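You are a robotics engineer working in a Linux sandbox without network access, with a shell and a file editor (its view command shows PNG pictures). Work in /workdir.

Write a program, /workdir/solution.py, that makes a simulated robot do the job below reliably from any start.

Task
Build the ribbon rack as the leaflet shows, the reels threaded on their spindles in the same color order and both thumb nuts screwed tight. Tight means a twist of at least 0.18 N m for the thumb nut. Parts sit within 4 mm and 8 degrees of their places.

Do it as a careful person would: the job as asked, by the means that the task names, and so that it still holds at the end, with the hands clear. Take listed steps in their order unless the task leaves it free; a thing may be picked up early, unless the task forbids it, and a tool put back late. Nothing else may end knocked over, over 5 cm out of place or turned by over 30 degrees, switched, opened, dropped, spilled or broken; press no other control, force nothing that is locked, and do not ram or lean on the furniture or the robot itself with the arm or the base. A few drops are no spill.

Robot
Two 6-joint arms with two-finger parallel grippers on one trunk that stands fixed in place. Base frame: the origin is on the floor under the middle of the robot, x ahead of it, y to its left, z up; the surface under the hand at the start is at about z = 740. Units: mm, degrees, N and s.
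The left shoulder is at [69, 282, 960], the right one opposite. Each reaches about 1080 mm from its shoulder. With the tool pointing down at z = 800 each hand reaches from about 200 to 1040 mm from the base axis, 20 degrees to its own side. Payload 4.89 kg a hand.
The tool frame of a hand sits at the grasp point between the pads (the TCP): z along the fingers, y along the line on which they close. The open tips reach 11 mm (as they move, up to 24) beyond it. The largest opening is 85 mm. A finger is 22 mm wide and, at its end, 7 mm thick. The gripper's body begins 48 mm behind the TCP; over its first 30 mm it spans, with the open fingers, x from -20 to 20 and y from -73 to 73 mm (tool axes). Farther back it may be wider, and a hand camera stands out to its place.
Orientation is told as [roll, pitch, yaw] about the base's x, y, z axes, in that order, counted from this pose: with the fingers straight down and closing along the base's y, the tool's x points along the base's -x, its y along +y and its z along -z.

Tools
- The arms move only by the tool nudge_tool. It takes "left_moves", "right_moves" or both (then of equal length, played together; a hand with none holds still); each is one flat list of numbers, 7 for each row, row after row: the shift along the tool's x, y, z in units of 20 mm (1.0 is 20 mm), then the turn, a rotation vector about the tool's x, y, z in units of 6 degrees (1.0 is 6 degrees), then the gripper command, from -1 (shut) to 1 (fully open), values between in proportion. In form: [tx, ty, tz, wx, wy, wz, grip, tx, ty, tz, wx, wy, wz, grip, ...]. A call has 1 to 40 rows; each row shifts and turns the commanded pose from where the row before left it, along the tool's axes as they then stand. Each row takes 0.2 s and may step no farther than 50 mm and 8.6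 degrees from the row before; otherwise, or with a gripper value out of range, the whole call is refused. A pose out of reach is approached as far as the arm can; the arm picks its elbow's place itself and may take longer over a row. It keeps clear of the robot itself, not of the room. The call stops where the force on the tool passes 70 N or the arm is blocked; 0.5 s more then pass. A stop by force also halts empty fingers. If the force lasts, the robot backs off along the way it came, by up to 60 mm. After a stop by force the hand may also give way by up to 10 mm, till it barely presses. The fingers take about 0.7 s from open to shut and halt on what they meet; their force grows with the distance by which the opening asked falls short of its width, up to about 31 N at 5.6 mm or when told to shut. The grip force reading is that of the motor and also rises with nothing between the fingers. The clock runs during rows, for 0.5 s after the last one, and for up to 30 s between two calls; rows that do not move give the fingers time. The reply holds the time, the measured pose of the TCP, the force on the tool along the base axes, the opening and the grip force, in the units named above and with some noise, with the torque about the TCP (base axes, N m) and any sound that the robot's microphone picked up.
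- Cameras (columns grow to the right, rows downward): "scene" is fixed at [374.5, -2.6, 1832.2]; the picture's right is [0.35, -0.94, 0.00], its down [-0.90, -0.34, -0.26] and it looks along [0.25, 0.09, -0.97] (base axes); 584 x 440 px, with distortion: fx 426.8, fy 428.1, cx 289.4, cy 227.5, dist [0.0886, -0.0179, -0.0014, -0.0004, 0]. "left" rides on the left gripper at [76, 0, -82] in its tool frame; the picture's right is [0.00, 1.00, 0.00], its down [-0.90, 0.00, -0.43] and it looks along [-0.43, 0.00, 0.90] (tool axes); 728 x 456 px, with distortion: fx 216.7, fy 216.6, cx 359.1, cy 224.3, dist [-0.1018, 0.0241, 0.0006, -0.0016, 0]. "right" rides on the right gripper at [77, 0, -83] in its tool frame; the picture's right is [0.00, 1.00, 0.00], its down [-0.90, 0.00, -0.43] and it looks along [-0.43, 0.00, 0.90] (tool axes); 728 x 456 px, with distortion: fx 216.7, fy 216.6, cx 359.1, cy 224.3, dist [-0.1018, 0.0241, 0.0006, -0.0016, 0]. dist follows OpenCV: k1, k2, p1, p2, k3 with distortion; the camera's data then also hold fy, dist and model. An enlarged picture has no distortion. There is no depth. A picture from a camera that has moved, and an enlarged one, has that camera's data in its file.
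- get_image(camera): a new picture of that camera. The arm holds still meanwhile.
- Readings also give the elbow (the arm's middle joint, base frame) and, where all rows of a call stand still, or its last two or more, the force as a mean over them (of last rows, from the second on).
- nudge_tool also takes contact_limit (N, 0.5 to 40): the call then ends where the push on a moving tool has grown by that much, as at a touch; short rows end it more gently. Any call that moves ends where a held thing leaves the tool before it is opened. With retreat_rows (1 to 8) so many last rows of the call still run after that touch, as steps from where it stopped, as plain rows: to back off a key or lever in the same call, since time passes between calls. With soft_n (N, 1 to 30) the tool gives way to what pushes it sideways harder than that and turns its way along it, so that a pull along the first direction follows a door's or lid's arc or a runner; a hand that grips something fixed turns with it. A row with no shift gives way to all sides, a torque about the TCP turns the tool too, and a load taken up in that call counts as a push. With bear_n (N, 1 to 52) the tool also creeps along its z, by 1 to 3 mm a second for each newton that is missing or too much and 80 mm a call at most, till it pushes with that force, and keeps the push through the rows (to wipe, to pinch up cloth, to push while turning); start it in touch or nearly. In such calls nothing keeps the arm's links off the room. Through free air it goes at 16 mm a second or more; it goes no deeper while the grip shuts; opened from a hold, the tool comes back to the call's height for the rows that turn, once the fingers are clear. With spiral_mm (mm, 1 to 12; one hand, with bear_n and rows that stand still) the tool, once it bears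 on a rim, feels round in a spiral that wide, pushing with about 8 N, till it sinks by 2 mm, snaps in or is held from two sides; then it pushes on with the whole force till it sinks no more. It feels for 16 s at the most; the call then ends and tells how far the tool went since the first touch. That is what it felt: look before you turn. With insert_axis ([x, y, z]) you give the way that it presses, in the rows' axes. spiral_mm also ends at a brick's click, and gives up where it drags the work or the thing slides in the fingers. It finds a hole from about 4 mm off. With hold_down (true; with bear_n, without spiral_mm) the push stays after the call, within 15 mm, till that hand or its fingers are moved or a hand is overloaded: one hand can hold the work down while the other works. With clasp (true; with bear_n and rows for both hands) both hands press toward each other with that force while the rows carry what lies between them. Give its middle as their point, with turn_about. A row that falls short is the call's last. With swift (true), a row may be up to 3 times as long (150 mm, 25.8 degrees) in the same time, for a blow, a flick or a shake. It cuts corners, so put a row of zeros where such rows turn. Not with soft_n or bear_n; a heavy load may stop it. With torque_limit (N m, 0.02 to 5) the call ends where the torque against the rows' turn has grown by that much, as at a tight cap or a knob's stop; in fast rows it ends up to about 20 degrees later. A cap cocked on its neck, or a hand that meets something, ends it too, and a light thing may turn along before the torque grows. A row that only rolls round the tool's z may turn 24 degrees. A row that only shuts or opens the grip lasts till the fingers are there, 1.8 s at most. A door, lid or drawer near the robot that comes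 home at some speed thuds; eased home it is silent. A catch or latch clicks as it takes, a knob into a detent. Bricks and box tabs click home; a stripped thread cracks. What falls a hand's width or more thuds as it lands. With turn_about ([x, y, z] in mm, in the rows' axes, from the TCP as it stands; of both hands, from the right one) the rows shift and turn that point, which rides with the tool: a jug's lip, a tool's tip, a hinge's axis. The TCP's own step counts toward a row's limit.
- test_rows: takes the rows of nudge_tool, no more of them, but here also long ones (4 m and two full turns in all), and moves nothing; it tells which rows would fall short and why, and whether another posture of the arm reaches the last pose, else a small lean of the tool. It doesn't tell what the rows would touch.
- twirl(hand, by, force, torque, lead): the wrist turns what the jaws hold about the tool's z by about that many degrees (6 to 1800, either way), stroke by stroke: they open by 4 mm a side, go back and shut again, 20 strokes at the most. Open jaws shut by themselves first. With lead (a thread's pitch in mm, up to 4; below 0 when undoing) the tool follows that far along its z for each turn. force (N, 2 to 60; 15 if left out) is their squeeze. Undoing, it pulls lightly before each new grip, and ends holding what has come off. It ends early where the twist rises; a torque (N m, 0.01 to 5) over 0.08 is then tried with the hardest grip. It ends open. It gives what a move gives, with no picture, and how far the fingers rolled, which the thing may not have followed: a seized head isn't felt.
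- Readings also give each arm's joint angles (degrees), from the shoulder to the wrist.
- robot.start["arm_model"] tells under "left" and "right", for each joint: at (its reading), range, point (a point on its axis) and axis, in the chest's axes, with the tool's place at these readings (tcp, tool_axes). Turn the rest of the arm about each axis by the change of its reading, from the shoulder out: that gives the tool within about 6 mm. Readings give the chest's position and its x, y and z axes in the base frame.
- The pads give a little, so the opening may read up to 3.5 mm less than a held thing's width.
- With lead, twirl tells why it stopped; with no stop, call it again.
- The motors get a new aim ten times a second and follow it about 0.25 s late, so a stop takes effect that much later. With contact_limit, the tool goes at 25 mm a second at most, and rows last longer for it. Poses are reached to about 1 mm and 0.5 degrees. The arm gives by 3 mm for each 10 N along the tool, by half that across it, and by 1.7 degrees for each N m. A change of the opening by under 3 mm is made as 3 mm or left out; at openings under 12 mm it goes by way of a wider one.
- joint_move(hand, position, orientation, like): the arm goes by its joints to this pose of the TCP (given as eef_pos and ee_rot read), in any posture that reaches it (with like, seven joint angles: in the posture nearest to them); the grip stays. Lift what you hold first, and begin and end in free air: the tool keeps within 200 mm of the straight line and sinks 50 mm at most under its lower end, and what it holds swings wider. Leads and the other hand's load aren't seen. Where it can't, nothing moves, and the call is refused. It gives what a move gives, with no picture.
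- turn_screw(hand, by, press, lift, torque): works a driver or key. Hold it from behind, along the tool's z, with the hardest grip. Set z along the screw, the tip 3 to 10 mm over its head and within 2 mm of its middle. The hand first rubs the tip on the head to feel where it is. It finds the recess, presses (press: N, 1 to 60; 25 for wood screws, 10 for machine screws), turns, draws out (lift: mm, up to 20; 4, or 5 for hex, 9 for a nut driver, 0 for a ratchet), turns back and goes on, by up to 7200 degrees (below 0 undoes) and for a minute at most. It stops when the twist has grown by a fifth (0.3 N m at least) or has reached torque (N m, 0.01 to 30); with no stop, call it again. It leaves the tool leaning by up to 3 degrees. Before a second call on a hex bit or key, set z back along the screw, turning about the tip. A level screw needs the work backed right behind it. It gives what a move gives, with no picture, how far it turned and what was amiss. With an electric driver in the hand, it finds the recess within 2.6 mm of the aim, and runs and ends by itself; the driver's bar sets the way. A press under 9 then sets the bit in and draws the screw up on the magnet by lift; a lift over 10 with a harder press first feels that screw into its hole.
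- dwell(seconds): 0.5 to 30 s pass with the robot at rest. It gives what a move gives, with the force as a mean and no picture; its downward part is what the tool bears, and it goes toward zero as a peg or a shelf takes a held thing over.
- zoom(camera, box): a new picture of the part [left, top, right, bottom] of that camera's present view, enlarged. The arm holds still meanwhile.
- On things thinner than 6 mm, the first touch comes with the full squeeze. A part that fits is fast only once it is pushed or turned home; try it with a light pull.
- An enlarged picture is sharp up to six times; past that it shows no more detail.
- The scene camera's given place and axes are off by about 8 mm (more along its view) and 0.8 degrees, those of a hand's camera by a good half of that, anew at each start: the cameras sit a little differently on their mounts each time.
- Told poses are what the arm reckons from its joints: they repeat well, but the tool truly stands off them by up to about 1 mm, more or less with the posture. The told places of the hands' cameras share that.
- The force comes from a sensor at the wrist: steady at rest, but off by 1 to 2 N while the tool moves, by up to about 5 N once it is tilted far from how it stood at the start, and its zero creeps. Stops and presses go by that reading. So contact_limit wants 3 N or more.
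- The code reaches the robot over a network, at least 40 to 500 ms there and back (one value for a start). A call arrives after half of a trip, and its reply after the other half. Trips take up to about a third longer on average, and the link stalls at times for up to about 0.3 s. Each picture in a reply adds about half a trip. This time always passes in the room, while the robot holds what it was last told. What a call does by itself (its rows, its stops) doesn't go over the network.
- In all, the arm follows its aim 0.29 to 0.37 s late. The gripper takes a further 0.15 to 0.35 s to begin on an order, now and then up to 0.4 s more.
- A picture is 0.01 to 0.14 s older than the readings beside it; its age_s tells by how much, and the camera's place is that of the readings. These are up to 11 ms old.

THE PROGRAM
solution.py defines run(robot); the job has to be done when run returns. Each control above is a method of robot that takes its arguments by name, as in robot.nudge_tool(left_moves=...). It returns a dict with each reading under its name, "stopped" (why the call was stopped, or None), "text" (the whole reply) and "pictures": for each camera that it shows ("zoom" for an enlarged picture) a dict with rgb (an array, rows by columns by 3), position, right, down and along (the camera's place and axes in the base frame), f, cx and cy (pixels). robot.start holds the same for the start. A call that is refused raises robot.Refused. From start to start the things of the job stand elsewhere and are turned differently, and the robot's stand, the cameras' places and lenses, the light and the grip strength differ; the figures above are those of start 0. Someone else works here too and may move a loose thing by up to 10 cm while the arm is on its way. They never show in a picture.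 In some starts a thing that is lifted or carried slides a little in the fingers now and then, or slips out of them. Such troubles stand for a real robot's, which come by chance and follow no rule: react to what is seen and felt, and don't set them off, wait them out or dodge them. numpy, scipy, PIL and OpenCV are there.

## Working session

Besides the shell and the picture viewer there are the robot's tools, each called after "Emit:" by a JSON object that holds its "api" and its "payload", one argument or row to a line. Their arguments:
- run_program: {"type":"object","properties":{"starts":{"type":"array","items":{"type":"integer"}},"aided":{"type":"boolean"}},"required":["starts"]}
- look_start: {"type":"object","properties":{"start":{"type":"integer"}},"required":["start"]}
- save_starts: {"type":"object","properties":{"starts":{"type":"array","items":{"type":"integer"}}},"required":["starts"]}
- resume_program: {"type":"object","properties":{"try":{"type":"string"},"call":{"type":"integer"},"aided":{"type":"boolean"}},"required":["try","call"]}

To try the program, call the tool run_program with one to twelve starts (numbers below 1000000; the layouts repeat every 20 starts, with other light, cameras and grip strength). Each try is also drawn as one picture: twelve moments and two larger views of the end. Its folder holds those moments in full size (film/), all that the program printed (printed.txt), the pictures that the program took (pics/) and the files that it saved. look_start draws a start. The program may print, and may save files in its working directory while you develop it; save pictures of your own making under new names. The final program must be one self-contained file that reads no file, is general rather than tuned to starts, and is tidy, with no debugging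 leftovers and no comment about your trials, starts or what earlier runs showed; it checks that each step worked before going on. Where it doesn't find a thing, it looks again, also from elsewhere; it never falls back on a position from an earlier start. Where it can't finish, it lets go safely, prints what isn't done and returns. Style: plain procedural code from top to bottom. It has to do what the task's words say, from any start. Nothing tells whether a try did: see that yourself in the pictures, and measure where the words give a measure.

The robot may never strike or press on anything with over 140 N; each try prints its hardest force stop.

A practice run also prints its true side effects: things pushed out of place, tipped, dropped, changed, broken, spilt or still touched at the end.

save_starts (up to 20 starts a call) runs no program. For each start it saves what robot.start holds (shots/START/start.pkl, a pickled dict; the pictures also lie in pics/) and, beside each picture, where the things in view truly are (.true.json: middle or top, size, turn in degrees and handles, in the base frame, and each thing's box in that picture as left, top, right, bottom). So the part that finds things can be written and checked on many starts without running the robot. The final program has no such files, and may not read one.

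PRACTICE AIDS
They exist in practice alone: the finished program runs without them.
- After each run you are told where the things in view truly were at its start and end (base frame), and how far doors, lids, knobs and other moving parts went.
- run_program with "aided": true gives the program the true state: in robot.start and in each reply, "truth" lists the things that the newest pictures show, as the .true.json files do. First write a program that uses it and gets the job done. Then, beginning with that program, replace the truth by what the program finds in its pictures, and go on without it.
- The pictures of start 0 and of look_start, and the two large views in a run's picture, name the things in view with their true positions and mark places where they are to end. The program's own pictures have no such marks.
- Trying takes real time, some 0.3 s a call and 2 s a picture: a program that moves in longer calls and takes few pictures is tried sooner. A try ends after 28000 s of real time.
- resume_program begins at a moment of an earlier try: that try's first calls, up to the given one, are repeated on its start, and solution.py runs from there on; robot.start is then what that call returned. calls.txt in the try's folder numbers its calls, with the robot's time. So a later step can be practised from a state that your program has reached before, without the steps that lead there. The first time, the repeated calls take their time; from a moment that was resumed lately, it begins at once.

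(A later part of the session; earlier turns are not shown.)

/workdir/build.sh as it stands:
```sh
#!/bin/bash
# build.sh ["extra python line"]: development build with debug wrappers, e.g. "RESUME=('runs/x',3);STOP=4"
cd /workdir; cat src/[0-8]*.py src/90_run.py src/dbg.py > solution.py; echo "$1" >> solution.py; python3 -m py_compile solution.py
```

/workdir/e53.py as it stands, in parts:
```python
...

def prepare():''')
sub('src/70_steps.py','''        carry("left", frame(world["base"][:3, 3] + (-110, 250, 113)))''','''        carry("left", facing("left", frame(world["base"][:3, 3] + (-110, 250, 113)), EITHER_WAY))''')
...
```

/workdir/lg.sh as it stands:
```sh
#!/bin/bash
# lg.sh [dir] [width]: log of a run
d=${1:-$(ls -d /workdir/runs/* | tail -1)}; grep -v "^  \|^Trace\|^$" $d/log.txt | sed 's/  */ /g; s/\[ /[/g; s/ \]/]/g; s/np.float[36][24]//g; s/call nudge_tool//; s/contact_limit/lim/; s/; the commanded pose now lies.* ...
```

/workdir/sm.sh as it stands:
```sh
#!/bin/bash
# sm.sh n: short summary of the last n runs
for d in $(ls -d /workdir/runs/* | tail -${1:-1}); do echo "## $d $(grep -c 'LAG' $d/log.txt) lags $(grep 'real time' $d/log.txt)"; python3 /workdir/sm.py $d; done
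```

```bash
cd /workdir && sed -i "s#'src/#'#g; s#^def prepare():''')#''')#" e53.py && python3 e53.py && grep -n "def prepare" -B4 -A2 src/70_steps.py && ./build.sh "RESUME=('runs/043_start265',7);MAXSET=6;LIMIT=700" && grep -n "step 7" runs/043_start265/log.txt
```

```text
319-        raise Setback(f"the {side} nut is not tight")
320-    world["built"][f"{side} nut"] = ("nut", place, {})
321-
322-
323:def prepare():
324-    """Finds the base, calibrates both cameras on it and surveys the table."""
325-    base = spot_base()
185:[424 888s] === step 7 fit_nut ('right',)
```

Emit:
{"api": "resume_program", "payload": {
  "try": "043_start265",
  "call": 424,
  "aided": true
}}

```text
start 265: the program ran to its end; ended at 1409 s after 114 calls; force stops 0; side effects: none; picture: runs/044_start265/film.png
truly, at the start (base frame, mm): rack base middle [735.0, -50.0, 759.0], turned -90.0 degrees; slotted side middle [775.0, 105.0, 793.0], turned -90.0 degrees; keeper strip middle [536.0, 90.0, 756.0], turned -11.0 degrees; slotted side middle [775.0, 165.0, 793.0], turned -90.0 degrees; keeper strip middle [560.0, 310.0, 752.0], turned -76.0 degrees; spindle middle [765.0, 286.0, 765.0], turned 90.0 degrees; ribbon reel middle [795.0, -333.0, 759.0], turned -105.0 degrees; ribbon reel middle [626.0, -194.0, 759.0], turned -101.0 degrees; ribbon reel middle [596.0, -435.0, 759.0], turned -69.0 degrees; ribbon reel middle [810.0, -198.0, 759.0], turned -103.0 degrees; spindle middle [765.0, 336.0, 765.0], turned 90.0 degrees; ribbon reel middle [542.0, -199.0, 759.0], turned 79.0 degrees; ribbon reel middle [798.0, -460.0, 759.0], turned -138.0 degrees; ribbon reel middle [723.0, -190.0, 759.0], turned -93.0 degrees; ribbon reel middle [714.0,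 -313.0, 759.0], turned -173.0 degrees; guide hoop middle [585.0, 135.0, 774.0], turned -90.0 degrees
truly, at the end (base frame, mm): rack base middle [735.0, -50.0, 759.0], turned -90.0 degrees; slotted side middle [749.0, -119.0, 797.0], turned -90.0 degrees; keeper strip middle [748.0, -119.0, 825.0], turned -90.0 degrees; slotted side middle [748.0, 19.0, 797.0], turned -90.0 degrees; keeper strip middle [748.0, 19.0, 825.0], turned -90.0 degrees; spindle middle [784.0, -52.0, 805.0], turned -180.0 degrees; ribbon reel middle [713.0, -3.0, 803.0], turned -180.0 degrees; ribbon reel middle [713.0, -25.0, 803.0], turned -180.0 degrees; ribbon reel middle [713.0, -75.0, 803.0], turned 0.0 degrees; ribbon reel middle [714.0, -97.0, 803.0], turned 0.0 degrees; spindle middle [713.0, -50.0, 805.0], turned -180.0 degrees; ribbon reel middle [784.0, -4.0, 803.0], turned 0.0 degrees; ribbon reel middle [784.0, -27.0, 803.0], turned -180.0 degrees; ribbon reel middle [785.0, -77.0, 803.0], turned 0.0 degrees; ribbon reel middle [785.0, -99.0, 803.0], turned 0.0 degrees; guide hoop middle [662.0, -49.0, 778.0], turned -91.0 degrees
The ribbon rack is built.
```

```bash
cd /workdir && ./lg.sh runs/044_start265 200 | head -60
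```

```text
[424 888s] === step 7 fit_nut ('right',)
[428 893s] examine left nut@742,221,762 t0 0.88 -> ('nut@742,222,762 t0 0.95', 1.0)
[428 893s] choose_grip 24 [-0. 0. 15.09 0. -0. 0.] room 8
[432 901s]  left {'lim': 6} [741.6, 222.5, 776.9] F [0.2, -0.6, -0.3] gap 34.8 | 
[434 905s] pick left nut@742,222,762 t0 0.85 [741.58 222.36 761.59 0.01 0.06 0.] gap 26.1 share 0.92
[436 910s] find_base [735.28 -49.83 769.58 0. 0. -0.51] 0.95
[440 915s] sight_part stud [0.3 0.66 0.01 -0.14 0. 0.] 0.97
[444 922s] measure_held left nut [-0.57 -0.02 -15.31 -0.3 0.16 0.04] 0.94
[446 924s] measure_held left nut [-0.29 0.13 -15.26 -0.3 0.08 0.01] 0.92
[448 927s] measure_held left nut [-0.43 -0.18 -15.22 -0.33 0.07 0.02] 0.94
[448 927s] line_up left err [-0.55 -0.27 0.39] [-0.09 -0.1 -0.28]
[449 930s]  left {'lim': 3} [748.4, -118.6, 868.1] F [0.2, -0.5, 0.3] gap 26.1 | row 10: touch
[449 930s] lower high 0.29
[450 934s]  left {'bear_n': 3} [747.7, -117.3, 864.1] F [2.3, -1.0, 1.4] gap 25.5 | 
[451 934s] measure_held left nut [-1.76 -0.42 -11.79 0.04 -3.1 -0.06] 0.96
[452 942s]  left {'bear_n': 3} [746.3, -119.4, 863.6] F [0.0, -0.2, 0.6] gap 25.2 | 
[455 1009s] call twirl left {'hand': 'left', 'by': 1800, 'torque': 0.25, 'lead': 1.0} [748.2, -119.5, 862.6] F [-0.2, -0.3, -0.5] gap 38.4 | fingers rolled: 920.0 / strokes: 6
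[457 1074s] call twirl left {'hand': 'left', 'by': 1800, 'torque': 0.25, 'lead': 1.0} [749.0, -119.0, 861.2] F [0.0, -0.5, -0.9] gap 38.4 | fingers rolled: 900.0 / strokes: 6
[459 1100s] call twirl left {'hand': 'left', 'by': 1800, 'torque': 0.25, 'lead': 1.0} [749.2, -118.3, 866.0] F [0.3, -0.6, -0.5] gap 38.4 | fingers rolled: 81.0 / strokes: 3 / stopped: the twist at th
[465 1110s] sight_part nut [1.32 -0.57 -0.18 -0.84 0.32 0.] 0.89
[465 1110s] === step 8 fit_nut ('left',)
[469 1116s] examine left nut@528,182,761 t0 0.63 -> ('nut@523,183,756 t38 0.89', 0.91)
[469 1116s] choose_grip 24 [-0. -0. 15.09 0. -0. 90.] room 8
[473 1129s]  left {'lim': 6} [513.1, 182.4, 767.9] F [2.5, 1.4, -1.6] gap 35.1 | 
[475 1132s] pick left nut@523,183,756 t38 0.79 [522.61 182.78 755.57 29.48 -30.2 -86.51] gap 25.5 share 0.99
[477 1138s] find_base [735.35 -49.98 769.35 0. 0. -0.51] 0.96
[481 1143s] sight_part stud [-1.09 1.01 0.02 -0.17 -0. -0.] 0.93
[484 1148s] measure_held left nut [0.11 0.01 -14.96 -0.19 -0.36 0.06] 0.86
[486 1151s] measure_held left nut [0.2 0.1 -14.98 -0.21 -0.33 0.05] 0.85
[488 1153s] measure_held left nut [0.3 -0.07 -14.97 -0.13 -0.36 0.06] 0.86
[488 1153s] line_up left err [0.28 0.29 0.06] [-0.11 0.08 0.27]
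[489 1156s]  left {'lim': 3} [748.4, 20.3, 868.0] F [0.5, -1.0, -0.3] gap 25.5 | row 9: touch
[489 1156s] lower high 0.66
[490 1160s]  left {'bear_n': 3} [747.9, 20.3, 864.3] F [-2.2, -1.2, 1.8] gap 25.5 | 
[491 1160s] measure_held left nut [-1.32 -0.44 -11.46 0.04 -3.24 0.05] 1.0
[492 1169s]  left {'bear_n': 3} [748.1, 19.3, 863.6] F [-1.5, -1.0, 1.7] gap 25.5 | 
[495 1235s] call twirl left {'hand': 'left', 'by': 1800, 'torque': 0.25, 'lead': 1.0} [748.2, 18.8, 861.9] F [0.1, -0.7, -0.6] gap 38.7 | fingers rolled: 920.0 / strokes: 6
[497 1300s] call twirl left {'hand': 'left', 'by': 1800, 'torque': 0.25, 'lead': 1.0} [748.4, 19.3, 862.2] F [0.0, -0.9, -0.8] gap 38.4 | fingers rolled: 900.0 / strokes: 6
[499 1327s] call twirl left {'hand': 'left', 'by': 1800, 'torque': 0.25, 'lead': 1.0} [748.1, 19.2, 864.6] F [-0.1, -1.5, -0.6] gap 38.4 | fingers rolled: 105.0 / strokes: 3 / stopped: the twist at th
[505 1335s] sight_part nut [0.01 -0.68 0.88 -0.33 -1.5 -0.] 0.96
[505 1335s] === step 9 fit_hoop ()
[505 1335s] landed hoop False
[509 1341s] examine left hoop@585,135,797 t0 0.87 -> ('hoop@586,135,798 t0 0.89', 0.93, 'TE', '[0.5 0.3 0.4]')
[509 1341s] choose_grip 14 [0. -0. 16.55 0. -0. 180.] room 2.6
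[513 1352s]  left {'lim': 6} [584.8, 134.7, 814.3] F [-0.1, -0.8, -0.1] gap 20.4 | 
[515 1356s] pick left hoop@586,135,798 t0 0.79 [585.57 135.26 797.9 0.09 0.01 89.5] gap 6.0 share 1.0
[519 1365s] measure_held left hoop [0.91 0.17 -15.89 -0.19 0.12 179.97] 1.0 TE [1.4 0.2 0.5]
[520 1369s] LAG right 2.6 [430. -390. 987.42 0. -0. 0.] [428.3 -388.1 987.5 -0. -0.5 -0.3]
[523 1374s] find_base [735.44 -49.91 769.68 0. 0. -0.59] 0.96
[526 1380s] measure_held left hoop [0.15 0.79 -15.36 -0.08 1.68 179.95] 1.0 TE [0.6 -0.5 -3.7]
[528 1383s] measure_held left hoop [0.2 0.76 -16.02 0.17 -1.39 -179.96] 1.0 TE [0.3 -0.1 -4.2]
[530 1386s] measure_held left hoop [0.63 0.52 -15.8 -0.18 1.37 179.94] 1.0 TE [0.2 -0.3 -4.2]
[530 1386s] line_up left err [0.09 -0.15 0.63] [-0.02 -0.33 -0.27]
[531 1392s]  left {'lim': 5.0} [662.0, -49.2, 813.8] F [0.5, -1.2, 0.3] gap 5.7 | 
[531 1392s] lower high -3.67
[537 1403s] sight_part hoop [0.25 -0.01 0.47 0.12 -0.21 -0.52] 0.95 TE [0.9 0.2 0.7]
[538 1408s] real time 831.5123255252838
```

```bash
cd /workdir && ./build.sh "MAXSET=14;LIMIT=850"
```

```text
(no output)
```

Emit:
{"api": "run_program", "payload": {
  "starts": [263,264,266,268,269,275,279,273],
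  "aided": true
}}

```text
start 263: the program ran to its end; ended at 1485 s after 590 calls; force stops 0; side effects: none; picture: runs/045_start263/film.png
truly, at the start (base frame, mm): rack base middle [785.0, -100.0, 759.0], turned -90.0 degrees; slotted side middle [825.0, 55.0, 793.0], turned -90.0 degrees; keeper strip middle [563.0, 238.0, 748.0], turned 8.0 degrees; slotted side middle [825.0, 115.0, 793.0], turned -90.0 degrees; keeper strip middle [720.0, 94.0, 756.0], turned -154.0 degrees; spindle middle [815.0, 236.0, 765.0], turned 90.0 degrees; ribbon reel middle [973.0, -362.0, 751.0], turned -146.0 degrees; ribbon reel middle [616.0, -70.0, 759.0], turned -24.0 degrees; ribbon reel middle [749.0, -371.0, 759.0], turned 31.0 degrees; ribbon reel middle [871.0, -251.0, 759.0], turned 104.0 degrees; spindle middle [815.0, 286.0, 765.0], turned 90.0 degrees; ribbon reel middle [574.0, -407.0, 757.0], turned -71.0 degrees; ribbon reel middle [670.0, -523.0, 759.0], turned 122.0 degrees; ribbon reel middle [746.0, -244.0, 759.0], turned 12.0 degrees; ribbon reel middle [799.0, -539.0, 757.0], turned 101.0 degrees; guide hoop middle [635.0, 85.0, 774.0], turned -90.0 degrees
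truly, at the end (base frame, mm): rack base middle [786.0, -100.0, 759.0], turned -90.0 degrees; slotted side middle [799.0, -31.0, 797.0], turned -90.0 degrees; keeper strip middle [799.0, -32.0, 825.0], turned -90.0 degrees; slotted side middle [799.0, -169.0, 797.0], turned -90.0 degrees; keeper strip middle [798.0, -168.0, 825.0], turned 90.0 degrees; spindle middle [835.0, -99.0, 805.0], turned 180.0 degrees; ribbon reel middle [763.0, -53.0, 803.0], turned -179.0 degrees; ribbon reel middle [763.0, -75.0, 803.0], turned -180.0 degrees; ribbon reel middle [763.0, -125.0, 803.0], turned -180.0 degrees; ribbon reel middle [763.0, -147.0, 803.0], turned 180.0 degrees; spindle middle [763.0, -100.0, 805.0], turned -180.0 degrees; ribbon reel middle [836.0, -52.0, 803.0], turned 180.0 degrees; ribbon reel middle [835.0, -74.0, 803.0], turned 0.0 degrees; ribbon reel middle [834.0, -124.0, 803.0], turned 180.0 degrees; ribbon reel middle [834.0, -146.0, 803.0], turned 180.0 degrees; guide hoop middle [713.0, -99.0, 778.0], turned -91.0 degrees
The ribbon rack is built.

start 264: the program ran to its end; ended at 1385 s after 554 calls; force stops 0; side effects: none; picture: runs/045_start264/film.png
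truly, at the start (base frame, mm): rack base middle [585.0, -100.0, 759.0], turned -90.0 degrees; slotted side middle [625.0, 55.0, 793.0], turned -90.0 degrees; keeper strip middle [419.0, 290.0, 756.0], turned -13.0 degrees; slotted side middle [625.0, 115.0, 793.0], turned -90.0 degrees; keeper strip middle [492.0, 201.0, 756.0], turned 171.0 degrees; spindle middle [615.0, 236.0, 765.0], turned 90.0 degrees; ribbon reel middle [728.0, -371.0, 757.0], turned 143.0 degrees; ribbon reel middle [428.0, -143.0, 759.0], turned 110.0 degrees; ribbon reel middle [421.0, -455.0, 759.0], turned 160.0 degrees; ribbon reel middle [640.0, -310.0, 759.0], turned 1.0 degrees; spindle middle [615.0, 286.0, 765.0], turned 90.0 degrees; ribbon reel middle [551.0, -509.0, 759.0], turned -179.0 degrees; ribbon reel middle [660.0, -523.0, 759.0], turned -8.0 degrees; ribbon reel middle [550.0, -280.0, 759.0], turned -90.0 degrees; ribbon reel middle [556.0, -412.0, 759.0], turned -141.0 degrees; guide hoop middle [435.0, 85.0, 774.0], turned -90.0 degrees
truly, at the end (base frame, mm): rack base middle [586.0, -100.0, 759.0], turned -89.0 degrees; slotted side middle [599.0, -169.0, 797.0], turned -89.0 degrees; keeper strip middle [598.0, -31.0, 825.0], turned -89.0 degrees; slotted side middle [598.0, -31.0, 797.0], turned -89.0 degrees; keeper strip middle [599.0, -169.0, 825.0], turned -89.0 degrees; spindle middle [635.0, -100.0, 805.0], turned -179.0 degrees; ribbon reel middle [563.0, -53.0, 803.0], turned 0.0 degrees; ribbon reel middle [563.0, -75.0, 803.0], turned 0.0 degrees; ribbon reel middle [564.0, -125.0, 803.0], turned 1.0 degrees; ribbon reel middle [564.0, -147.0, 803.0], turned 1.0 degrees; spindle middle [563.0, -100.0, 805.0], turned -179.0 degrees; ribbon reel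 middle [634.0, -52.0, 803.0], turned -179.0 degrees; ribbon reel middle [635.0, -75.0, 803.0], turned -179.0 degrees; ribbon reel middle [635.0, -125.0, 803.0], turned 1.0 degrees; ribbon reel middle [636.0, -147.0, 803.0], turned 1.0 degrees; guide hoop middle [513.0, -101.0, 778.0], turned -89.0 degrees
The ribbon rack is built.

start 266: the program ran to its end; ended at 1478 s after 518 calls; force stops 0; side effects: none; picture: runs/045_start266/film.png
truly, at the start (base frame, mm): rack base middle [635.0, 0.0, 759.0], turned -90.0 degrees; slotted side middle [675.0, 155.0, 793.0], turned -90.0 degrees; keeper strip middle [669.0, 429.0, 756.0], turned -80.0 degrees; slotted side middle [675.0, 215.0, 793.0], turned -90.0 degrees; keeper strip middle [438.0, 238.0, 756.0], turned -167.0 degrees; spindle middle [665.0, 336.0, 765.0], turned 90.0 degrees; ribbon reel middle [752.0, -279.0, 759.0], turned 60.0 degrees; ribbon reel middle [425.0, -112.0, 757.0], turned 55.0 degrees; ribbon reel middle [519.0, -380.0, 759.0], turned 159.0 degrees; ribbon reel middle [732.0, -195.0, 759.0], turned -90.0 degrees; spindle middle [665.0, 386.0, 765.0], turned 90.0 degrees; ribbon reel middle [607.0, -350.0, 759.0], turned -71.0 degrees; ribbon reel middle [485.0, -202.0, 759.0], turned 72.0 degrees; ribbon reel middle [583.0, -158.0, 759.0], turned 14.0 degrees; ribbon reel middle [605.0, -258.0, 759.0], turned -75.0 degrees; guide hoop middle [485.0, 185.0, 774.0], turned -90.0 degrees
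truly, at the end (base frame, mm): rack base middle [636.0, -1.0, 759.0], turned -90.0 degrees; slotted side middle [650.0, -69.0, 797.0], turned -89.0 degrees; keeper strip middle [650.0, -70.0, 825.0], turned -89.0 degrees; slotted side middle [649.0, 69.0, 797.0], turned -89.0 degrees; keeper strip middle [649.0, 68.0, 825.0], turned -89.0 degrees; spindle middle [686.0, -1.0, 805.0], turned -180.0 degrees; ribbon reel middle [614.0, 48.0, 803.0], turned 1.0 degrees; ribbon reel middle [614.0, 26.0, 803.0], turned 0.0 degrees; ribbon reel middle [615.0, -24.0, 803.0], turned 1.0 degrees; ribbon reel middle [615.0, -46.0, 803.0], turned 1.0 degrees; spindle middle [614.0, 1.0, 805.0], turned -179.0 degrees; ribbon reel middle [686.0, 46.0, 803.0], turned -180.0 degrees; ribbon reel middle [686.0, 24.0, 803.0], turned 0.0 degrees; ribbon reel middle [687.0, -26.0, 803.0], turned -180.0 degrees; ribbon reel middle [686.0, -48.0, 803.0], turned 0.0 degrees; guide hoop middle [565.0, -1.0, 779.0], turned -90.0 degrees
The ribbon rack is built.

start 268: the program ran to its end; ended at 1491 s after 544 calls; force stops 0; side effects: none; picture: runs/045_start268/film.png
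truly, at the start (base frame, mm): rack base middle [735.0, 0.0, 759.0], turned -90.0 degrees; slotted side middle [775.0, 155.0, 793.0], turned -90.0 degrees; keeper strip middle [533.0, 249.0, 752.0], turned -160.0 degrees; slotted side middle [775.0, 215.0, 793.0], turned -90.0 degrees; keeper strip middle [566.0, 422.0, 752.0], turned -44.0 degrees; spindle middle [765.0, 336.0, 765.0], turned 90.0 degrees; ribbon reel middle [808.0, -265.0, 759.0], turned -63.0 degrees; ribbon reel middle [542.0, -230.0, 759.0], turned 123.0 degrees; ribbon reel middle [632.0, -406.0, 759.0], turned 15.0 degrees; ribbon reel middle [800.0, -180.0, 759.0], turned -90.0 degrees; spindle middle [765.0, 386.0, 765.0], turned 90.0 degrees; ribbon reel middle [567.0, -39.0, 759.0], turned -148.0 degrees; ribbon reel middle [807.0, -437.0, 757.0], turned -150.0 degrees; ribbon reel middle [700.0, -180.0, 759.0], turned -90.0 degrees; ribbon reel middle [688.0, -260.0, 759.0], turned 2.0 degrees; guide hoop middle [585.0, 185.0, 774.0], turned -90.0 degrees
truly, at the end (base frame, mm): rack base middle [736.0, 1.0, 759.0], turned -90.0 degrees; slotted side middle [750.0, 70.0, 797.0], turned -90.0 degrees; keeper strip middle [751.0, 70.0, 825.0], turned -90.0 degrees; slotted side middle [750.0, -68.0, 797.0], turned -90.0 degrees; keeper strip middle [749.0, -68.0, 825.0], turned -89.0 degrees; spindle middle [786.0, 1.0, 805.0], turned -180.0 degrees; ribbon reel middle [714.0, 50.0, 803.0], turned -180.0 degrees; ribbon reel middle [714.0, 28.0, 803.0], turned 0.0 degrees; ribbon reel middle [714.0, -22.0, 803.0], turned -180.0 degrees; ribbon reel middle [714.0, -45.0, 803.0], turned 0.0 degrees; spindle middle [714.0, 3.0, 805.0], turned -180.0 degrees; ribbon reel middle [785.0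, 49.0, 803.0], turned -180.0 degrees; ribbon reel middle [786.0, 26.0, 803.0], turned 0.0 degrees; ribbon reel middle [786.0, -24.0, 803.0], turned 0.0 degrees; ribbon reel middle [786.0, -46.0, 803.0], turned -180.0 degrees; guide hoop middle [664.0, 0.0, 778.0], turned -90.0 degrees
The ribbon rack is built.

start 269: the program ran to its end; ended at 1437 s after 581 calls; force stops 0; side effects: none; picture: runs/045_start269/film.png
truly, at the start (base frame, mm): rack base middle [635.0, 50.0, 759.0], turned -90.0 degrees; slotted side middle [675.0, 205.0, 793.0], turned -90.0 degrees; keeper strip middle [465.0, 423.0, 756.0], turned -18.0 degrees; slotted side middle [675.0, 265.0, 793.0], turned -90.0 degrees; keeper strip middle [530.0, 395.0, 756.0], turned 0.0 degrees; spindle middle [665.0, 386.0, 765.0], turned 90.0 degrees; ribbon reel middle [725.0, -222.0, 759.0], turned 127.0 degrees; ribbon reel middle [457.0, -105.0, 759.0], turned 47.0 degrees; ribbon reel middle [617.0, -310.0, 759.0], turned -94.0 degrees; ribbon reel middle [700.0, -130.0, 759.0], turned -90.0 degrees; spindle middle [665.0, 436.0, 765.0], turned 90.0 degrees; ribbon reel middle [489.0, -323.0, 759.0], turned 122.0 degrees; ribbon reel middle [746.0, -372.0, 759.0], turned 169.0 degrees; ribbon reel middle [475.0, 43.0, 759.0], turned -112.0 degrees; ribbon reel middle [443.0, -204.0, 759.0], turned -87.0 degrees; guide hoop middle [485.0, 235.0, 774.0], turned -90.0 degrees
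truly, at the end (base frame, mm): rack base middle [635.0, 49.0, 759.0], turned -90.0 degrees; slotted side middle [649.0, -20.0, 797.0], turned -90.0 degrees; keeper strip middle [648.0, 118.0, 825.0], turned -90.0 degrees; slotted side middle [648.0, 119.0, 797.0], turned -90.0 degrees; keeper strip middle [649.0, -20.0, 825.0], turned -89.0 degrees; spindle middle [684.0, 51.0, 805.0], turned 180.0 degrees; ribbon reel middle [613.0, 98.0, 803.0], turned 0.0 degrees; ribbon reel middle [612.0, 76.0, 803.0], turned 0.0 degrees; ribbon reel middle [612.0, 26.0, 803.0], turned 0.0 degrees; ribbon reel middle [612.0, 4.0, 803.0], turned 0.0 degrees; spindle middle [612.0, 51.0, 805.0], turned -180.0 degrees; ribbon reel middle [684.0, 98.0, 803.0], turned 0.0 degrees; ribbon reel middle [684.0, 76.0, 803.0], turned 0.0 degrees; ribbon reel middle [685.0, 26.0, 803.0], turned 0.0 degrees; ribbon reel middle [684.0, 3.0, 803.0], turned 0.0 degrees; guide hoop middle [562.0, 49.0, 778.0], turned -90.0 degrees
The ribbon rack is built.

start 275: the program ran to its end; ended at 1507 s after 525 calls; force stops 0; side effects: none; picture: runs/045_start275/film.png
truly, at the start (base frame, mm): rack base middle [685.0, 50.0, 759.0], turned -90.0 degrees; slotted side middle [725.0, 205.0, 793.0], turned -90.0 degrees; keeper strip middle [586.0, 252.0, 756.0], turned -21.0 degrees; slotted side middle [725.0, 265.0, 793.0], turned -90.0 degrees; keeper strip middle [518.0, 458.0, 756.0], turned 35.0 degrees; spindle middle [715.0, 386.0, 765.0], turned 90.0 degrees; ribbon reel middle [941.0, -221.0, 751.0], turned 129.0 degrees; ribbon reel middle [519.0, -117.0, 759.0], turned 50.0 degrees; ribbon reel middle [645.0, -256.0, 759.0], turned -2.0 degrees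; ribbon reel middle [750.0, -95.0, 759.0], turned -76.0 degrees; spindle middle [715.0, 436.0, 765.0], turned 90.0 degrees; ribbon reel middle [550.0, -220.0, 759.0], turned -90.0 degrees; ribbon reel middle [712.0, -353.0, 759.0], turned 140.0 degrees; ribbon reel middle [474.0, 105.0, 757.0], turned -103.0 degrees; ribbon reel middle [567.0, -310.0, 759.0], turned 71.0 degrees; guide hoop middle [535.0, 235.0, 774.0], turned -90.0 degrees
truly, at the end (base frame, mm): rack base middle [685.0, 51.0, 759.0], turned -90.0 degrees; slotted side middle [698.0, 120.0, 797.0], turned -90.0 degrees; keeper strip middle [697.0, -18.0, 825.0], turned -89.0 degrees; slotted side middle [698.0, -18.0, 797.0], turned -90.0 degrees; keeper strip middle [698.0, 121.0, 825.0], turned 90.0 degrees; spindle middle [733.0, 50.0, 805.0], turned 180.0 degrees; ribbon reel middle [661.0, 97.0, 803.0], turned 0.0 degrees; ribbon reel middle [661.0, 75.0, 803.0], turned 0.0 degrees; ribbon reel middle [661.0, 25.0, 803.0], turned 0.0 degrees; ribbon reel middle [661.0, 3.0, 803.0], turned 0.0 degrees; spindle middle [661.0, 50.0, 805.0], turned 180.0 degrees; ribbon reel middle [733.0, 98.0, 803.0], turned 179.0 degrees; ribbon reel middle [733.0, 75.0, 803.0], turned -1.0 degrees; ribbon reel middle [733.0, 25.0, 803.0], turned 0.0 degrees; ribbon reel middle [733.0, 3.0, 803.0], turned 179.0 degrees; guide hoop middle [612.0, 51.0, 778.0], turned -90.0 degrees
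The ribbon rack is built.

start 279: the program ran to its end; ended at 1578 s after 550 calls; force stops 0; side effects: none; picture: runs/045_start279/film.png
truly, at the start (base frame, mm): rack base middle [585.0, -50.0, 759.0], turned -90.0 degrees; slotted side middle [625.0, 105.0, 793.0], turned -90.0 degrees; keeper strip middle [479.0, 389.0, 752.0], turned -9.0 degrees; slotted side middle [625.0, 165.0, 793.0], turned -90.0 degrees; keeper strip middle [511.0, 201.0, 756.0], turned 162.0 degrees; spindle middle [615.0, 286.0, 765.0], turned 90.0 degrees; ribbon reel middle [850.0, -272.0, 751.0], turned 35.0 degrees; ribbon reel middle [456.0, -254.0, 759.0], turned 120.0 degrees; ribbon reel middle [542.0, -448.0, 759.0], turned 127.0 degrees; ribbon reel middle [646.0, -218.0, 759.0], turned 12.0 degrees; spindle middle [615.0, 336.0, 765.0], turned 90.0 degrees; ribbon reel middle [395.0, -360.0, 759.0], turned 57.0 degrees; ribbon reel middle [653.0, -446.0, 759.0], turned 155.0 degrees; ribbon reel middle [408.0, -114.0, 759.0], turned -137.0 degrees; ribbon reel middle [575.0, -324.0, 759.0], turned -20.0 degrees; guide hoop middle [435.0, 135.0, 774.0], turned -90.0 degrees
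truly, at the end (base frame, mm): rack base middle [585.0, -50.0, 759.0], turned -90.0 degrees; slotted side middle [598.0, -119.0, 797.0], turned -90.0 degrees; keeper strip middle [598.0, 19.0, 825.0], turned -90.0 degrees; slotted side middle [599.0, 19.0, 797.0], turned -90.0 degrees; keeper strip middle [598.0, -118.0, 825.0], turned 90.0 degrees; spindle middle [635.0, -48.0, 805.0], turned 180.0 degrees; ribbon reel middle [563.0, -1.0, 803.0], turned -1.0 degrees; ribbon reel middle [563.0, -23.0, 803.0], turned -1.0 degrees; ribbon reel middle [563.0, -73.0, 803.0], turned 180.0 degrees; ribbon reel middle [563.0, -95.0, 803.0], turned 180.0 degrees; spindle middle [563.0, -48.0, 805.0], turned 180.0 degrees; ribbon reel middle [635.0, -1.0, 803.0], turned 0.0 degrees; ribbon reel middle [635.0, -23.0, 803.0], turned 0.0 degrees; ribbon reel middle [635.0, -73.0, 803.0], turned 0.0 degrees; ribbon reel middle [635.0, -95.0, 803.0], turned 0.0 degrees; guide hoop middle [513.0, -49.0, 778.0], turned -90.0 degrees
The ribbon rack is built.

start 273: the program ran to its end; ended at 1410 s after 541 calls; force stops 0; side effects: none; picture: runs/045_start273/film.png
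truly, at the start (base frame, mm): rack base middle [735.0, 50.0, 759.0], turned -90.0 degrees; slotted side middle [775.0, 205.0, 793.0], turned -90.0 degrees; keeper strip middle [542.0, 288.0, 756.0], turned -175.0 degrees; slotted side middle [775.0, 265.0, 793.0], turned -90.0 degrees; keeper strip middle [535.0, 478.0, 752.0], turned 9.0 degrees; spindle middle [765.0, 386.0, 765.0], turned 90.0 degrees; ribbon reel middle [881.0, -231.0, 756.0], turned 106.0 degrees; ribbon reel middle [710.0, -352.0, 759.0], turned -19.0 degrees; ribbon reel middle [694.0, -231.0, 759.0], turned -33.0 degrees; ribbon reel middle [785.0, -151.0, 759.0], turned 87.0 degrees; spindle middle [765.0, 436.0, 765.0], turned 90.0 degrees; ribbon reel middle [524.0, -126.0, 757.0], turned -93.0 degrees; ribbon reel middle [816.0, -350.0, 759.0], turned -79.0 degrees; ribbon reel middle [681.0, -125.0, 759.0], turned 33.0 degrees; ribbon reel middle [582.0, -322.0, 759.0], turned -34.0 degrees; guide hoop middle [585.0, 235.0, 774.0], turned -90.0 degrees
truly, at the end (base frame, mm): rack base middle [735.0, 50.0, 759.0], turned -90.0 degrees; slotted side middle [749.0, 119.0, 797.0], turned -90.0 degrees; keeper strip middle [749.0, -19.0, 825.0], turned 90.0 degrees; slotted side middle [750.0, -19.0, 797.0], turned -90.0 degrees; keeper strip middle [749.0, 120.0, 825.0], turned -89.0 degrees; spindle middle [786.0, 49.0, 805.0], turned -180.0 degrees; ribbon reel middle [714.0, 95.0, 803.0], turned 0.0 degrees; ribbon reel middle [714.0, 73.0, 803.0], turned -180.0 degrees; ribbon reel middle [714.0, 23.0, 803.0], turned 0.0 degrees; ribbon reel middle [714.0, 1.0, 803.0], turned -180.0 degrees; spindle middle [714.0, 48.0, 805.0], turned -180.0 degrees; ribbon reel middle [786.0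, 96.0, 803.0], turned -180.0 degrees; ribbon reel middle [786.0, 74.0, 803.0], turned -179.0 degrees; ribbon reel middle [786.0, 24.0, 803.0], turned -180.0 degrees; guide hoop middle [664.0, 50.0, 778.0], turned -90.0 degrees; thumb nut middle [750.0, -19.0, 840.0], turned 118.0 degrees
The ribbon rack is built.
```

```bash
cd /workdir && ./sm.sh 8 | cut -c1-1300
```

```text
## /workdir/runs/045_start263 15 lags [590 1485s] real time 1518.0805025100708
0:are  | 40:side h1.81  | 66:side <<84 the left hand did not get there: it presses on something>> <<90 the side cannot be made out in the fingers>> 95:put_down h0.67  | 120:spindle 171:held(spindle 0.88 TE2.4) 181:held(spindle 0.94 TE2.6) 237:held(spindle 0.83 TE2.4) h-0.07  | 256:spindle h1.41  | 391:keeper h-0.5  | 422:keeper S*5 460:hand_over h-0.29  | 478:nut h2.36 tw920 tw900 tw102T  | 517:nut h0.25 tw920 tw900 tw102T  | 555:hoop h16.31 sp18.2
## /workdir/runs/045_start264 8 lags [554 1385s] real time 1274.0088443756104
0:are  | 40:side h-0.35  | 63:side h0.54  | 88:spindle <<192 the reel right hand>> h-0.84  | 237:spindle h-0.07  | 379:keeper h-0.71  | 408:keeper h-1.19  | 440:nut h0.08 tw920 tw900 tw79T  | 479:nut h0.75 tw920 tw900 tw103T  | 517:hoop h0.31
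## /workdir/runs/045_start266 8 lags [518 1478s] real time 1385.8371498584747
0:are  | 40:side h-0.09  | 62:side h-0.3  | 86:spindle h0.23  | 219:spindle 348:held(spindle 0.7 TE0.7) h-1.8  | 356:keeper h-0.47  | 386:keeper h0.66  | 414:nut h-0.14 tw920 tw900 tw80T  | 451:nut h0.58 tw920 tw900 tw104T  | 490:hoop h0.01
## /workdir/runs/045_start268 19 lags [544 1491s] real time 1313.1569652557373
0:are  | 40:side h16.81 sp16.0  | 69:side h0.97  | 91:spindle <<186 the reel is no longer where it was>> 193:None(reel/black@687,-260,770) h-0.19  | 238:spindle h-0.35  | 372:keeper h-0.48  | 400:keeper 423:held(keeper 0.86 TE2.3) h0.82  | 432:nut h-0.17 tw920 tw900 tw102T  | 472:nut h0.65 tw920 tw900 tw79T  | 510:hoop h-0.83
## /workdir/runs/045_start269 13 lags [581 1437s] real time 1308.6127383708954
0:are  | 40:side <<51 the side left hand>> 59:sight0.18 <<59 the right side is not seen in its place>> h0.53  | 85:side 90:None(side@648,-19,823) h0.53  | 114:spindle <<137 the reel right hand>> 154:held(spindle 0.81 TE2.5) 163:held(spindle 0.89 TE3.2) 179:held(spindle 0.89 TE2.7) h-1.24  | 264:spindle 295:held(spindle 0.8 TE2.5) 307:held(spindle 0.89 TE3.0) 324:held(spindle 0.88 TE2.4) h-1.02  | 411:keeper h0.85  | 439:keeper h-0.76  | 467:nut h-0.12 tw920 tw900 tw103T  | 504:nut h0.04 tw920 tw900 tw103T  | 547:hoop h-0.92
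## /workdir/runs/045_start273 14 lags [541 1410s] real time 1339.3127660751343
0:are  | 40:side h0.43  | 68:side h0.78  | 96:spindle <<193 the reel is no longer where it was>> 200:None(reel/black@582,-323,770) h0.17  | 242:spindle h-0.1  | 379:keeper h0.54  | 407:keeper 419:base0.82 h0.02  | 433:nut h0.13 tw920 tw900 tw104T  | 471:nut h0.98 tw920 tw900 tw103T  | 507:hoop h0.0
## /workdir/runs/045_start275 9 lags [525 1507s] real time 1424.6055490970612
0:are  | 40:side h0.54  | 64:side h0.8  | 92:spindle h0.04  | 224:spindle h0.48  | 358:keeper h-0.73  | 388:keeper 407:held(keeper 0.84 TE2.5) 411:held(keeper 0.89 TE2.3) h1.63  | 418:nut h3.73 sp3.5 tw920 tw900 tw104T  | 458:nut h1.36 tw920 tw900 tw104T  | 497:hoop h1.01
## /workdir/runs/045_start279 8 lags [550 1578s] real time 1541.109087228775
0:are  | 40:side h0.06  | 65:side h-0.17  | 93:spindle h1.42  | 227:spindle h-0.15  | 365:keeper h-0.22  | 398:keeper h0.48  | 426:nut h0.8 tw920 tw900 tw80T  | 464:nut 469:None(nut@375,-194,754) 483:put_down 483:lay_flat h0.46 507:held(nut 0.87 TE139.6) tw920 tw900 tw104T  | 521:hoop 542:held(hoop 1.0 TE5.3) h-2.72
```

View /workdir/runs/045_start273/film.png

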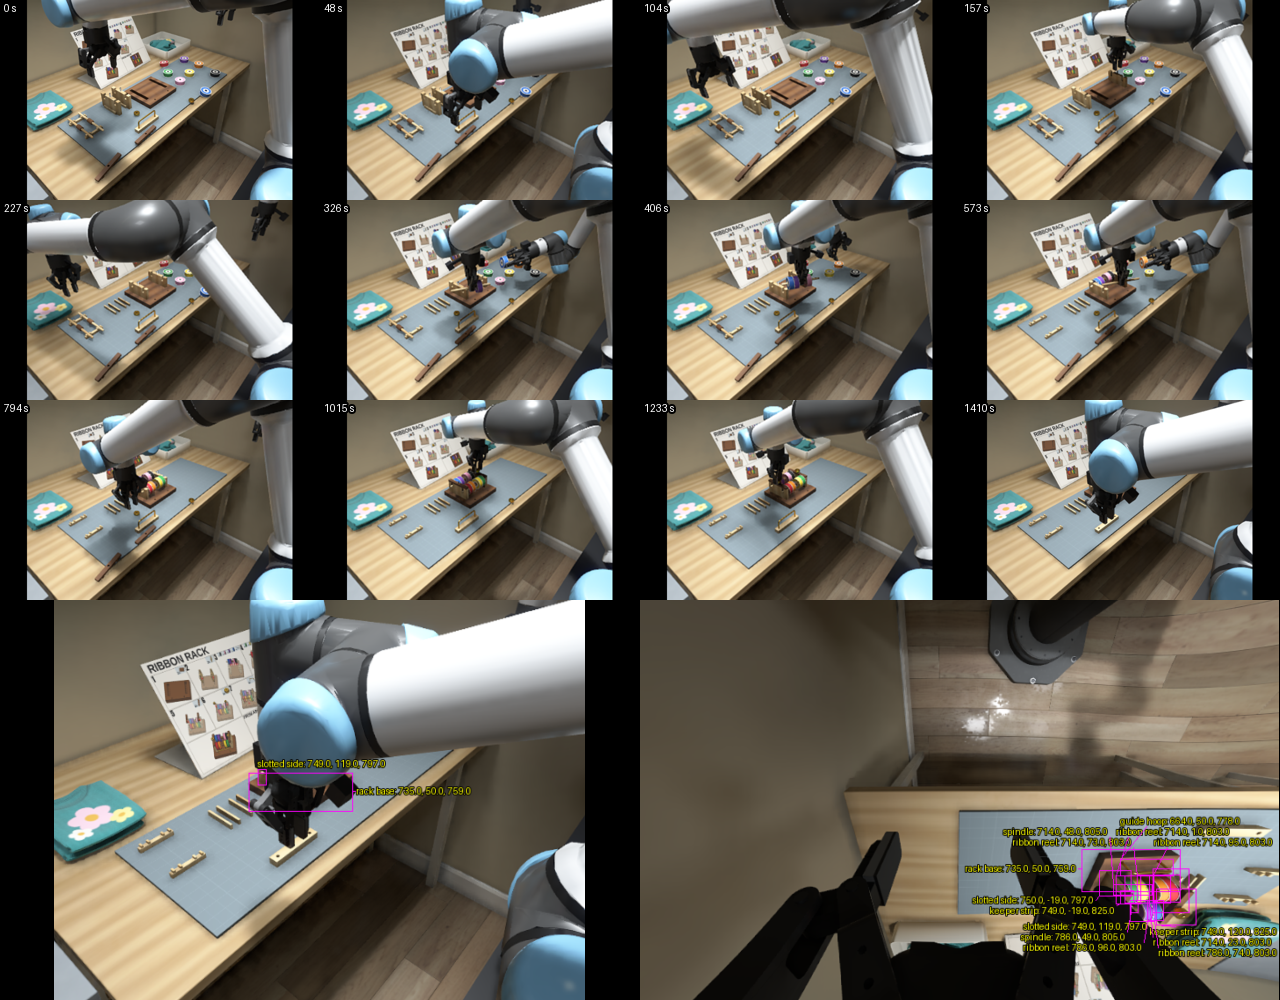

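```bash
cd /workdir && ./lg.sh runs/045_start263 220 | awk '/step 2/{p=1} /step 3/{p=0} p' | head -50;  ./lg.sh runs/045_start269 220 | awk '/step 1/{p=1} /step 3/{p=0} p' | head -50
```

```text
[66 154s] === step 2 fit_side ('left',)
[66 154s] landed left side False
[71 164s] examine left side@826,56,820 t0 0.66 -> ('side@825,56,820 t0 0.86', 0.91, 'TE', '[-0.1 1. 0.5]')
[71 164s] choose_grip 14 [-0. 0. -7.46 0. -0. 0.] room 8
[75 181s]  left {'lim': 6} [824.5, 56.6, 812.3] F [-0.2, 0.0, 0.4] gap 30.5 | 
[77 185s] pick left side@825,56,820 t0 0.76 [824.89 56.18 819.99 -0.28 -0.05 0.17] gap 16.0 share 0.94
[78 188s] LAG left 3.4 [822.6 -84.57 957.99 -4.67 -6.5 -0.52] [821. -86. 955.4 -4.43 -6.37 -0.84]
[79 190s] LAG left 3.2 [822.6 -84.57 957.99 -4.67 -6.5 -0.52] [821. -85.9 955.5 -4.43 -6.37 -0.84]
[81 191s] find_base [784.85 -99.05 769.71 0. 0. 0.05] 0.98
[83 196s] LAG left 6.4 [797.87 -29.56 837.86 -0.01 0.23 -0.04] [799.7 -29.8 844. -0.1 -0. 0.]
[84 197s] LAG left 6.4 [797.87 -29.56 837.86 -0.01 0.23 -0.04] [799.7 -29.8 844. -0.1 -0.1 0.1]
[84 197s] SETBACK the left hand did not get there: it presses on something
[86 200s] landed left side False
[90 208s] SETBACK the side cannot be made out in the fingers
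[93 220s]  left {'lim': 5} [653.7, 251.1, 840.0] F [-0.9, 0.1, 1.0] gap 16.0 | row 23: touch
[95 223s] put_down left
[95 223s] landed left side False
[99 227s] examine left side@655,251,820 t0 1.00 -> ('side@654,251,820 t0 0.93', 0.97, 'TE', '[-0.7 0.4 0.5]')
[99 227s] choose_grip 14 [-0. 0. -7.46 0. -0. 0.] room 8
[103 237s]  left {'lim': 6} [654.2, 251.6, 812.6] F [0.2, -0.2, 0.4] gap 30.0 | 
[105 241s] pick left side@654,251,820 t0 0.83 [654.27 251.31 819.97 0.2 -0.03 0.15] gap 16.0 share 0.93
[108 249s] find_base [785.59 -98.74 769.88 0. 0. -0.22] 0.98
[111 254s] measure_held left side [0.32 0.39 7.96 -0.23 0. -0.18] 0.93 TE [0.2 1. 0.4]
[113 256s] measure_held left side [0.2 0.42 7.96 -0.2 -0.04 -0.16] 0.89 TE [0.4 1.1 0.7]
[113 256s] line_up left err [0.2 -0.11 0.27] [0. 0.36 0.06]
[114 261s]  left {'lim': 5.0} [799.6, -30.2, 816.6] F [-1.3, 0.0, 3.5] gap 16.0 | 
[114 261s] lower high 0.67
[120 269s] sight_part side [0.18 0.02 0.32 -0.48 0. 0.24] 0.93 TE [-0.5 1. 0.7]
[40 101s] === step 1 fit_side ('right',)
[40 101s] landed right side False
[44 113s] examine left side@676,204,820 t0 0.70 -> ('side@675,204,820 t0 0.89', 0.91, 'TE', '[0.2 -0.5 0.3]')
[44 113s] choose_grip 14 [-0. 0. -7.46 0. -0. 0.] room 8
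[48 128s]  left {'lim': 6} [675.6, 204.9, 811.7] F [0.2, -0.1, 0.0] gap 30.4 | 
[50 132s] pick left side@675,204,820 t0 0.79 [675.24 204.47 819.82 -0.03 0.04 0.08] gap 16.0 share 0.94
[51 134s]  left {} [677.3, 187.8, 935.5] F [-0.1, -0.2, 0.1] gap 0.0 | row 8: the held thing left the tool
[51 134s] SETBACK the side slipped out of the left hand
[55 138s] find_base [635.28 49.33 770.45 0. 0. 0.1] 0.99
[59 144s] sight_part side [-0.98 0.72 -1.16 0.43 0.49 -0.65] 0.18 TE [-28.3 -223.7 3.8]
[59 144s] SETBACK the right side is not seen in its place
[61 146s] landed right side False
[65 151s] examine left side@677,187,820 t0 1.00 -> ('side@676,205,820 t0 0.92', 0.95, 'TE', '[-0.2 -0.6 0.3]')
[65 151s] choose_grip 14 [-0. 0. -7.46 0. -0. 0.] room 8
[69 164s]  left {'lim': 6} [676.8, 205.1, 811.8] F [0.7, -0.7, 0.0] gap 30.0 | 
[71 167s] pick left side@676,205,820 t0 0.82 [675.79 204.5 819.82 -0.25 -0. 0.06] gap 16.0 share 0.96
[73 171s] find_base [635.35 49.25 770.07 0. 0. 0.14] 0.99
[76 176s] measure_held left side [-0.97 0.13 9.21 -0.62 0.15 0.1] 0.91 TE [-0. -0.8 0.5]
[78 178s] measure_held left side [-0.76 0.43 9.09 -0.59 0.17 0.14] 0.91 TE [-0.2 -0.9 0.7]
[78 178s] line_up left err [-0.2 -0.13 0.13] [-0.09 0.07 0.1]
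[79 183s]  left {'lim': 5.0} [649.7, -20.2, 815.5] F [-0.1, -0.6, 0.6] gap 16.0 | row 19: touch
[79 183s] lower high 0.53
[85 192s] sight_part side [-0.32 -0.36 0.73 0.13 -0.16 0.01] 0.92 TE [-0.2 -1. 1.3]
[85 192s] === step 2 fit_side ('left',)
[85 192s] landed left side False
[90 197s] examine left side@648,-19,823 t1 1.00 -> None
[94 213s] examine left side@676,265,820 t0 0.61 -> ('side@675,264,820 t0 0.91', 0.93, 'TE', '[0.4 -0.5 0.4]')
[94 213s] choose_grip 14 [-0. 0. -7.46 0. -0. 0.] room 8
[98 224s]  left {'lim': 6} [675.4, 264.9, 812.1] F [0.0, -0.3, -0.2] gap 30.4 | 
[100 228s] pick left side@675,264,820 t0 0.81 [675.35 264.44 819.91 0.19 -0.02 0.09] gap 16.0 share 0.93
[102 232s] find_base [635.2 49.33 770.16 0. 0. 0.13] 0.99
[105 237s] measure_held left side [-0.1 0.23 8.47 -0.49 0.25 0.15] 0.98 TE [0.3 -0.3 0.7]
[107 240s] measure_held left side [-0.17 0.17 8.48 -0.46 0.22 -0.06] 0.98 TE [0.3 -0.8 0.7]
[107 240s] line_up left err [-0.26 -0.15 0.03] [-0.06 -0.08 -0.09]
[108 244s]  left {'lim': 5.0} [648.9, 118.3, 816.2] F [0.1, -0.2, 0.7] gap 16.0 | row 19: touch
[108 244s] lower high 0.53
[114 253s] sight_part side [0.31 -0.16 -0.05 -0.42 -0.28 0.03] 0.97 TE [1. -1. 0.6]
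```

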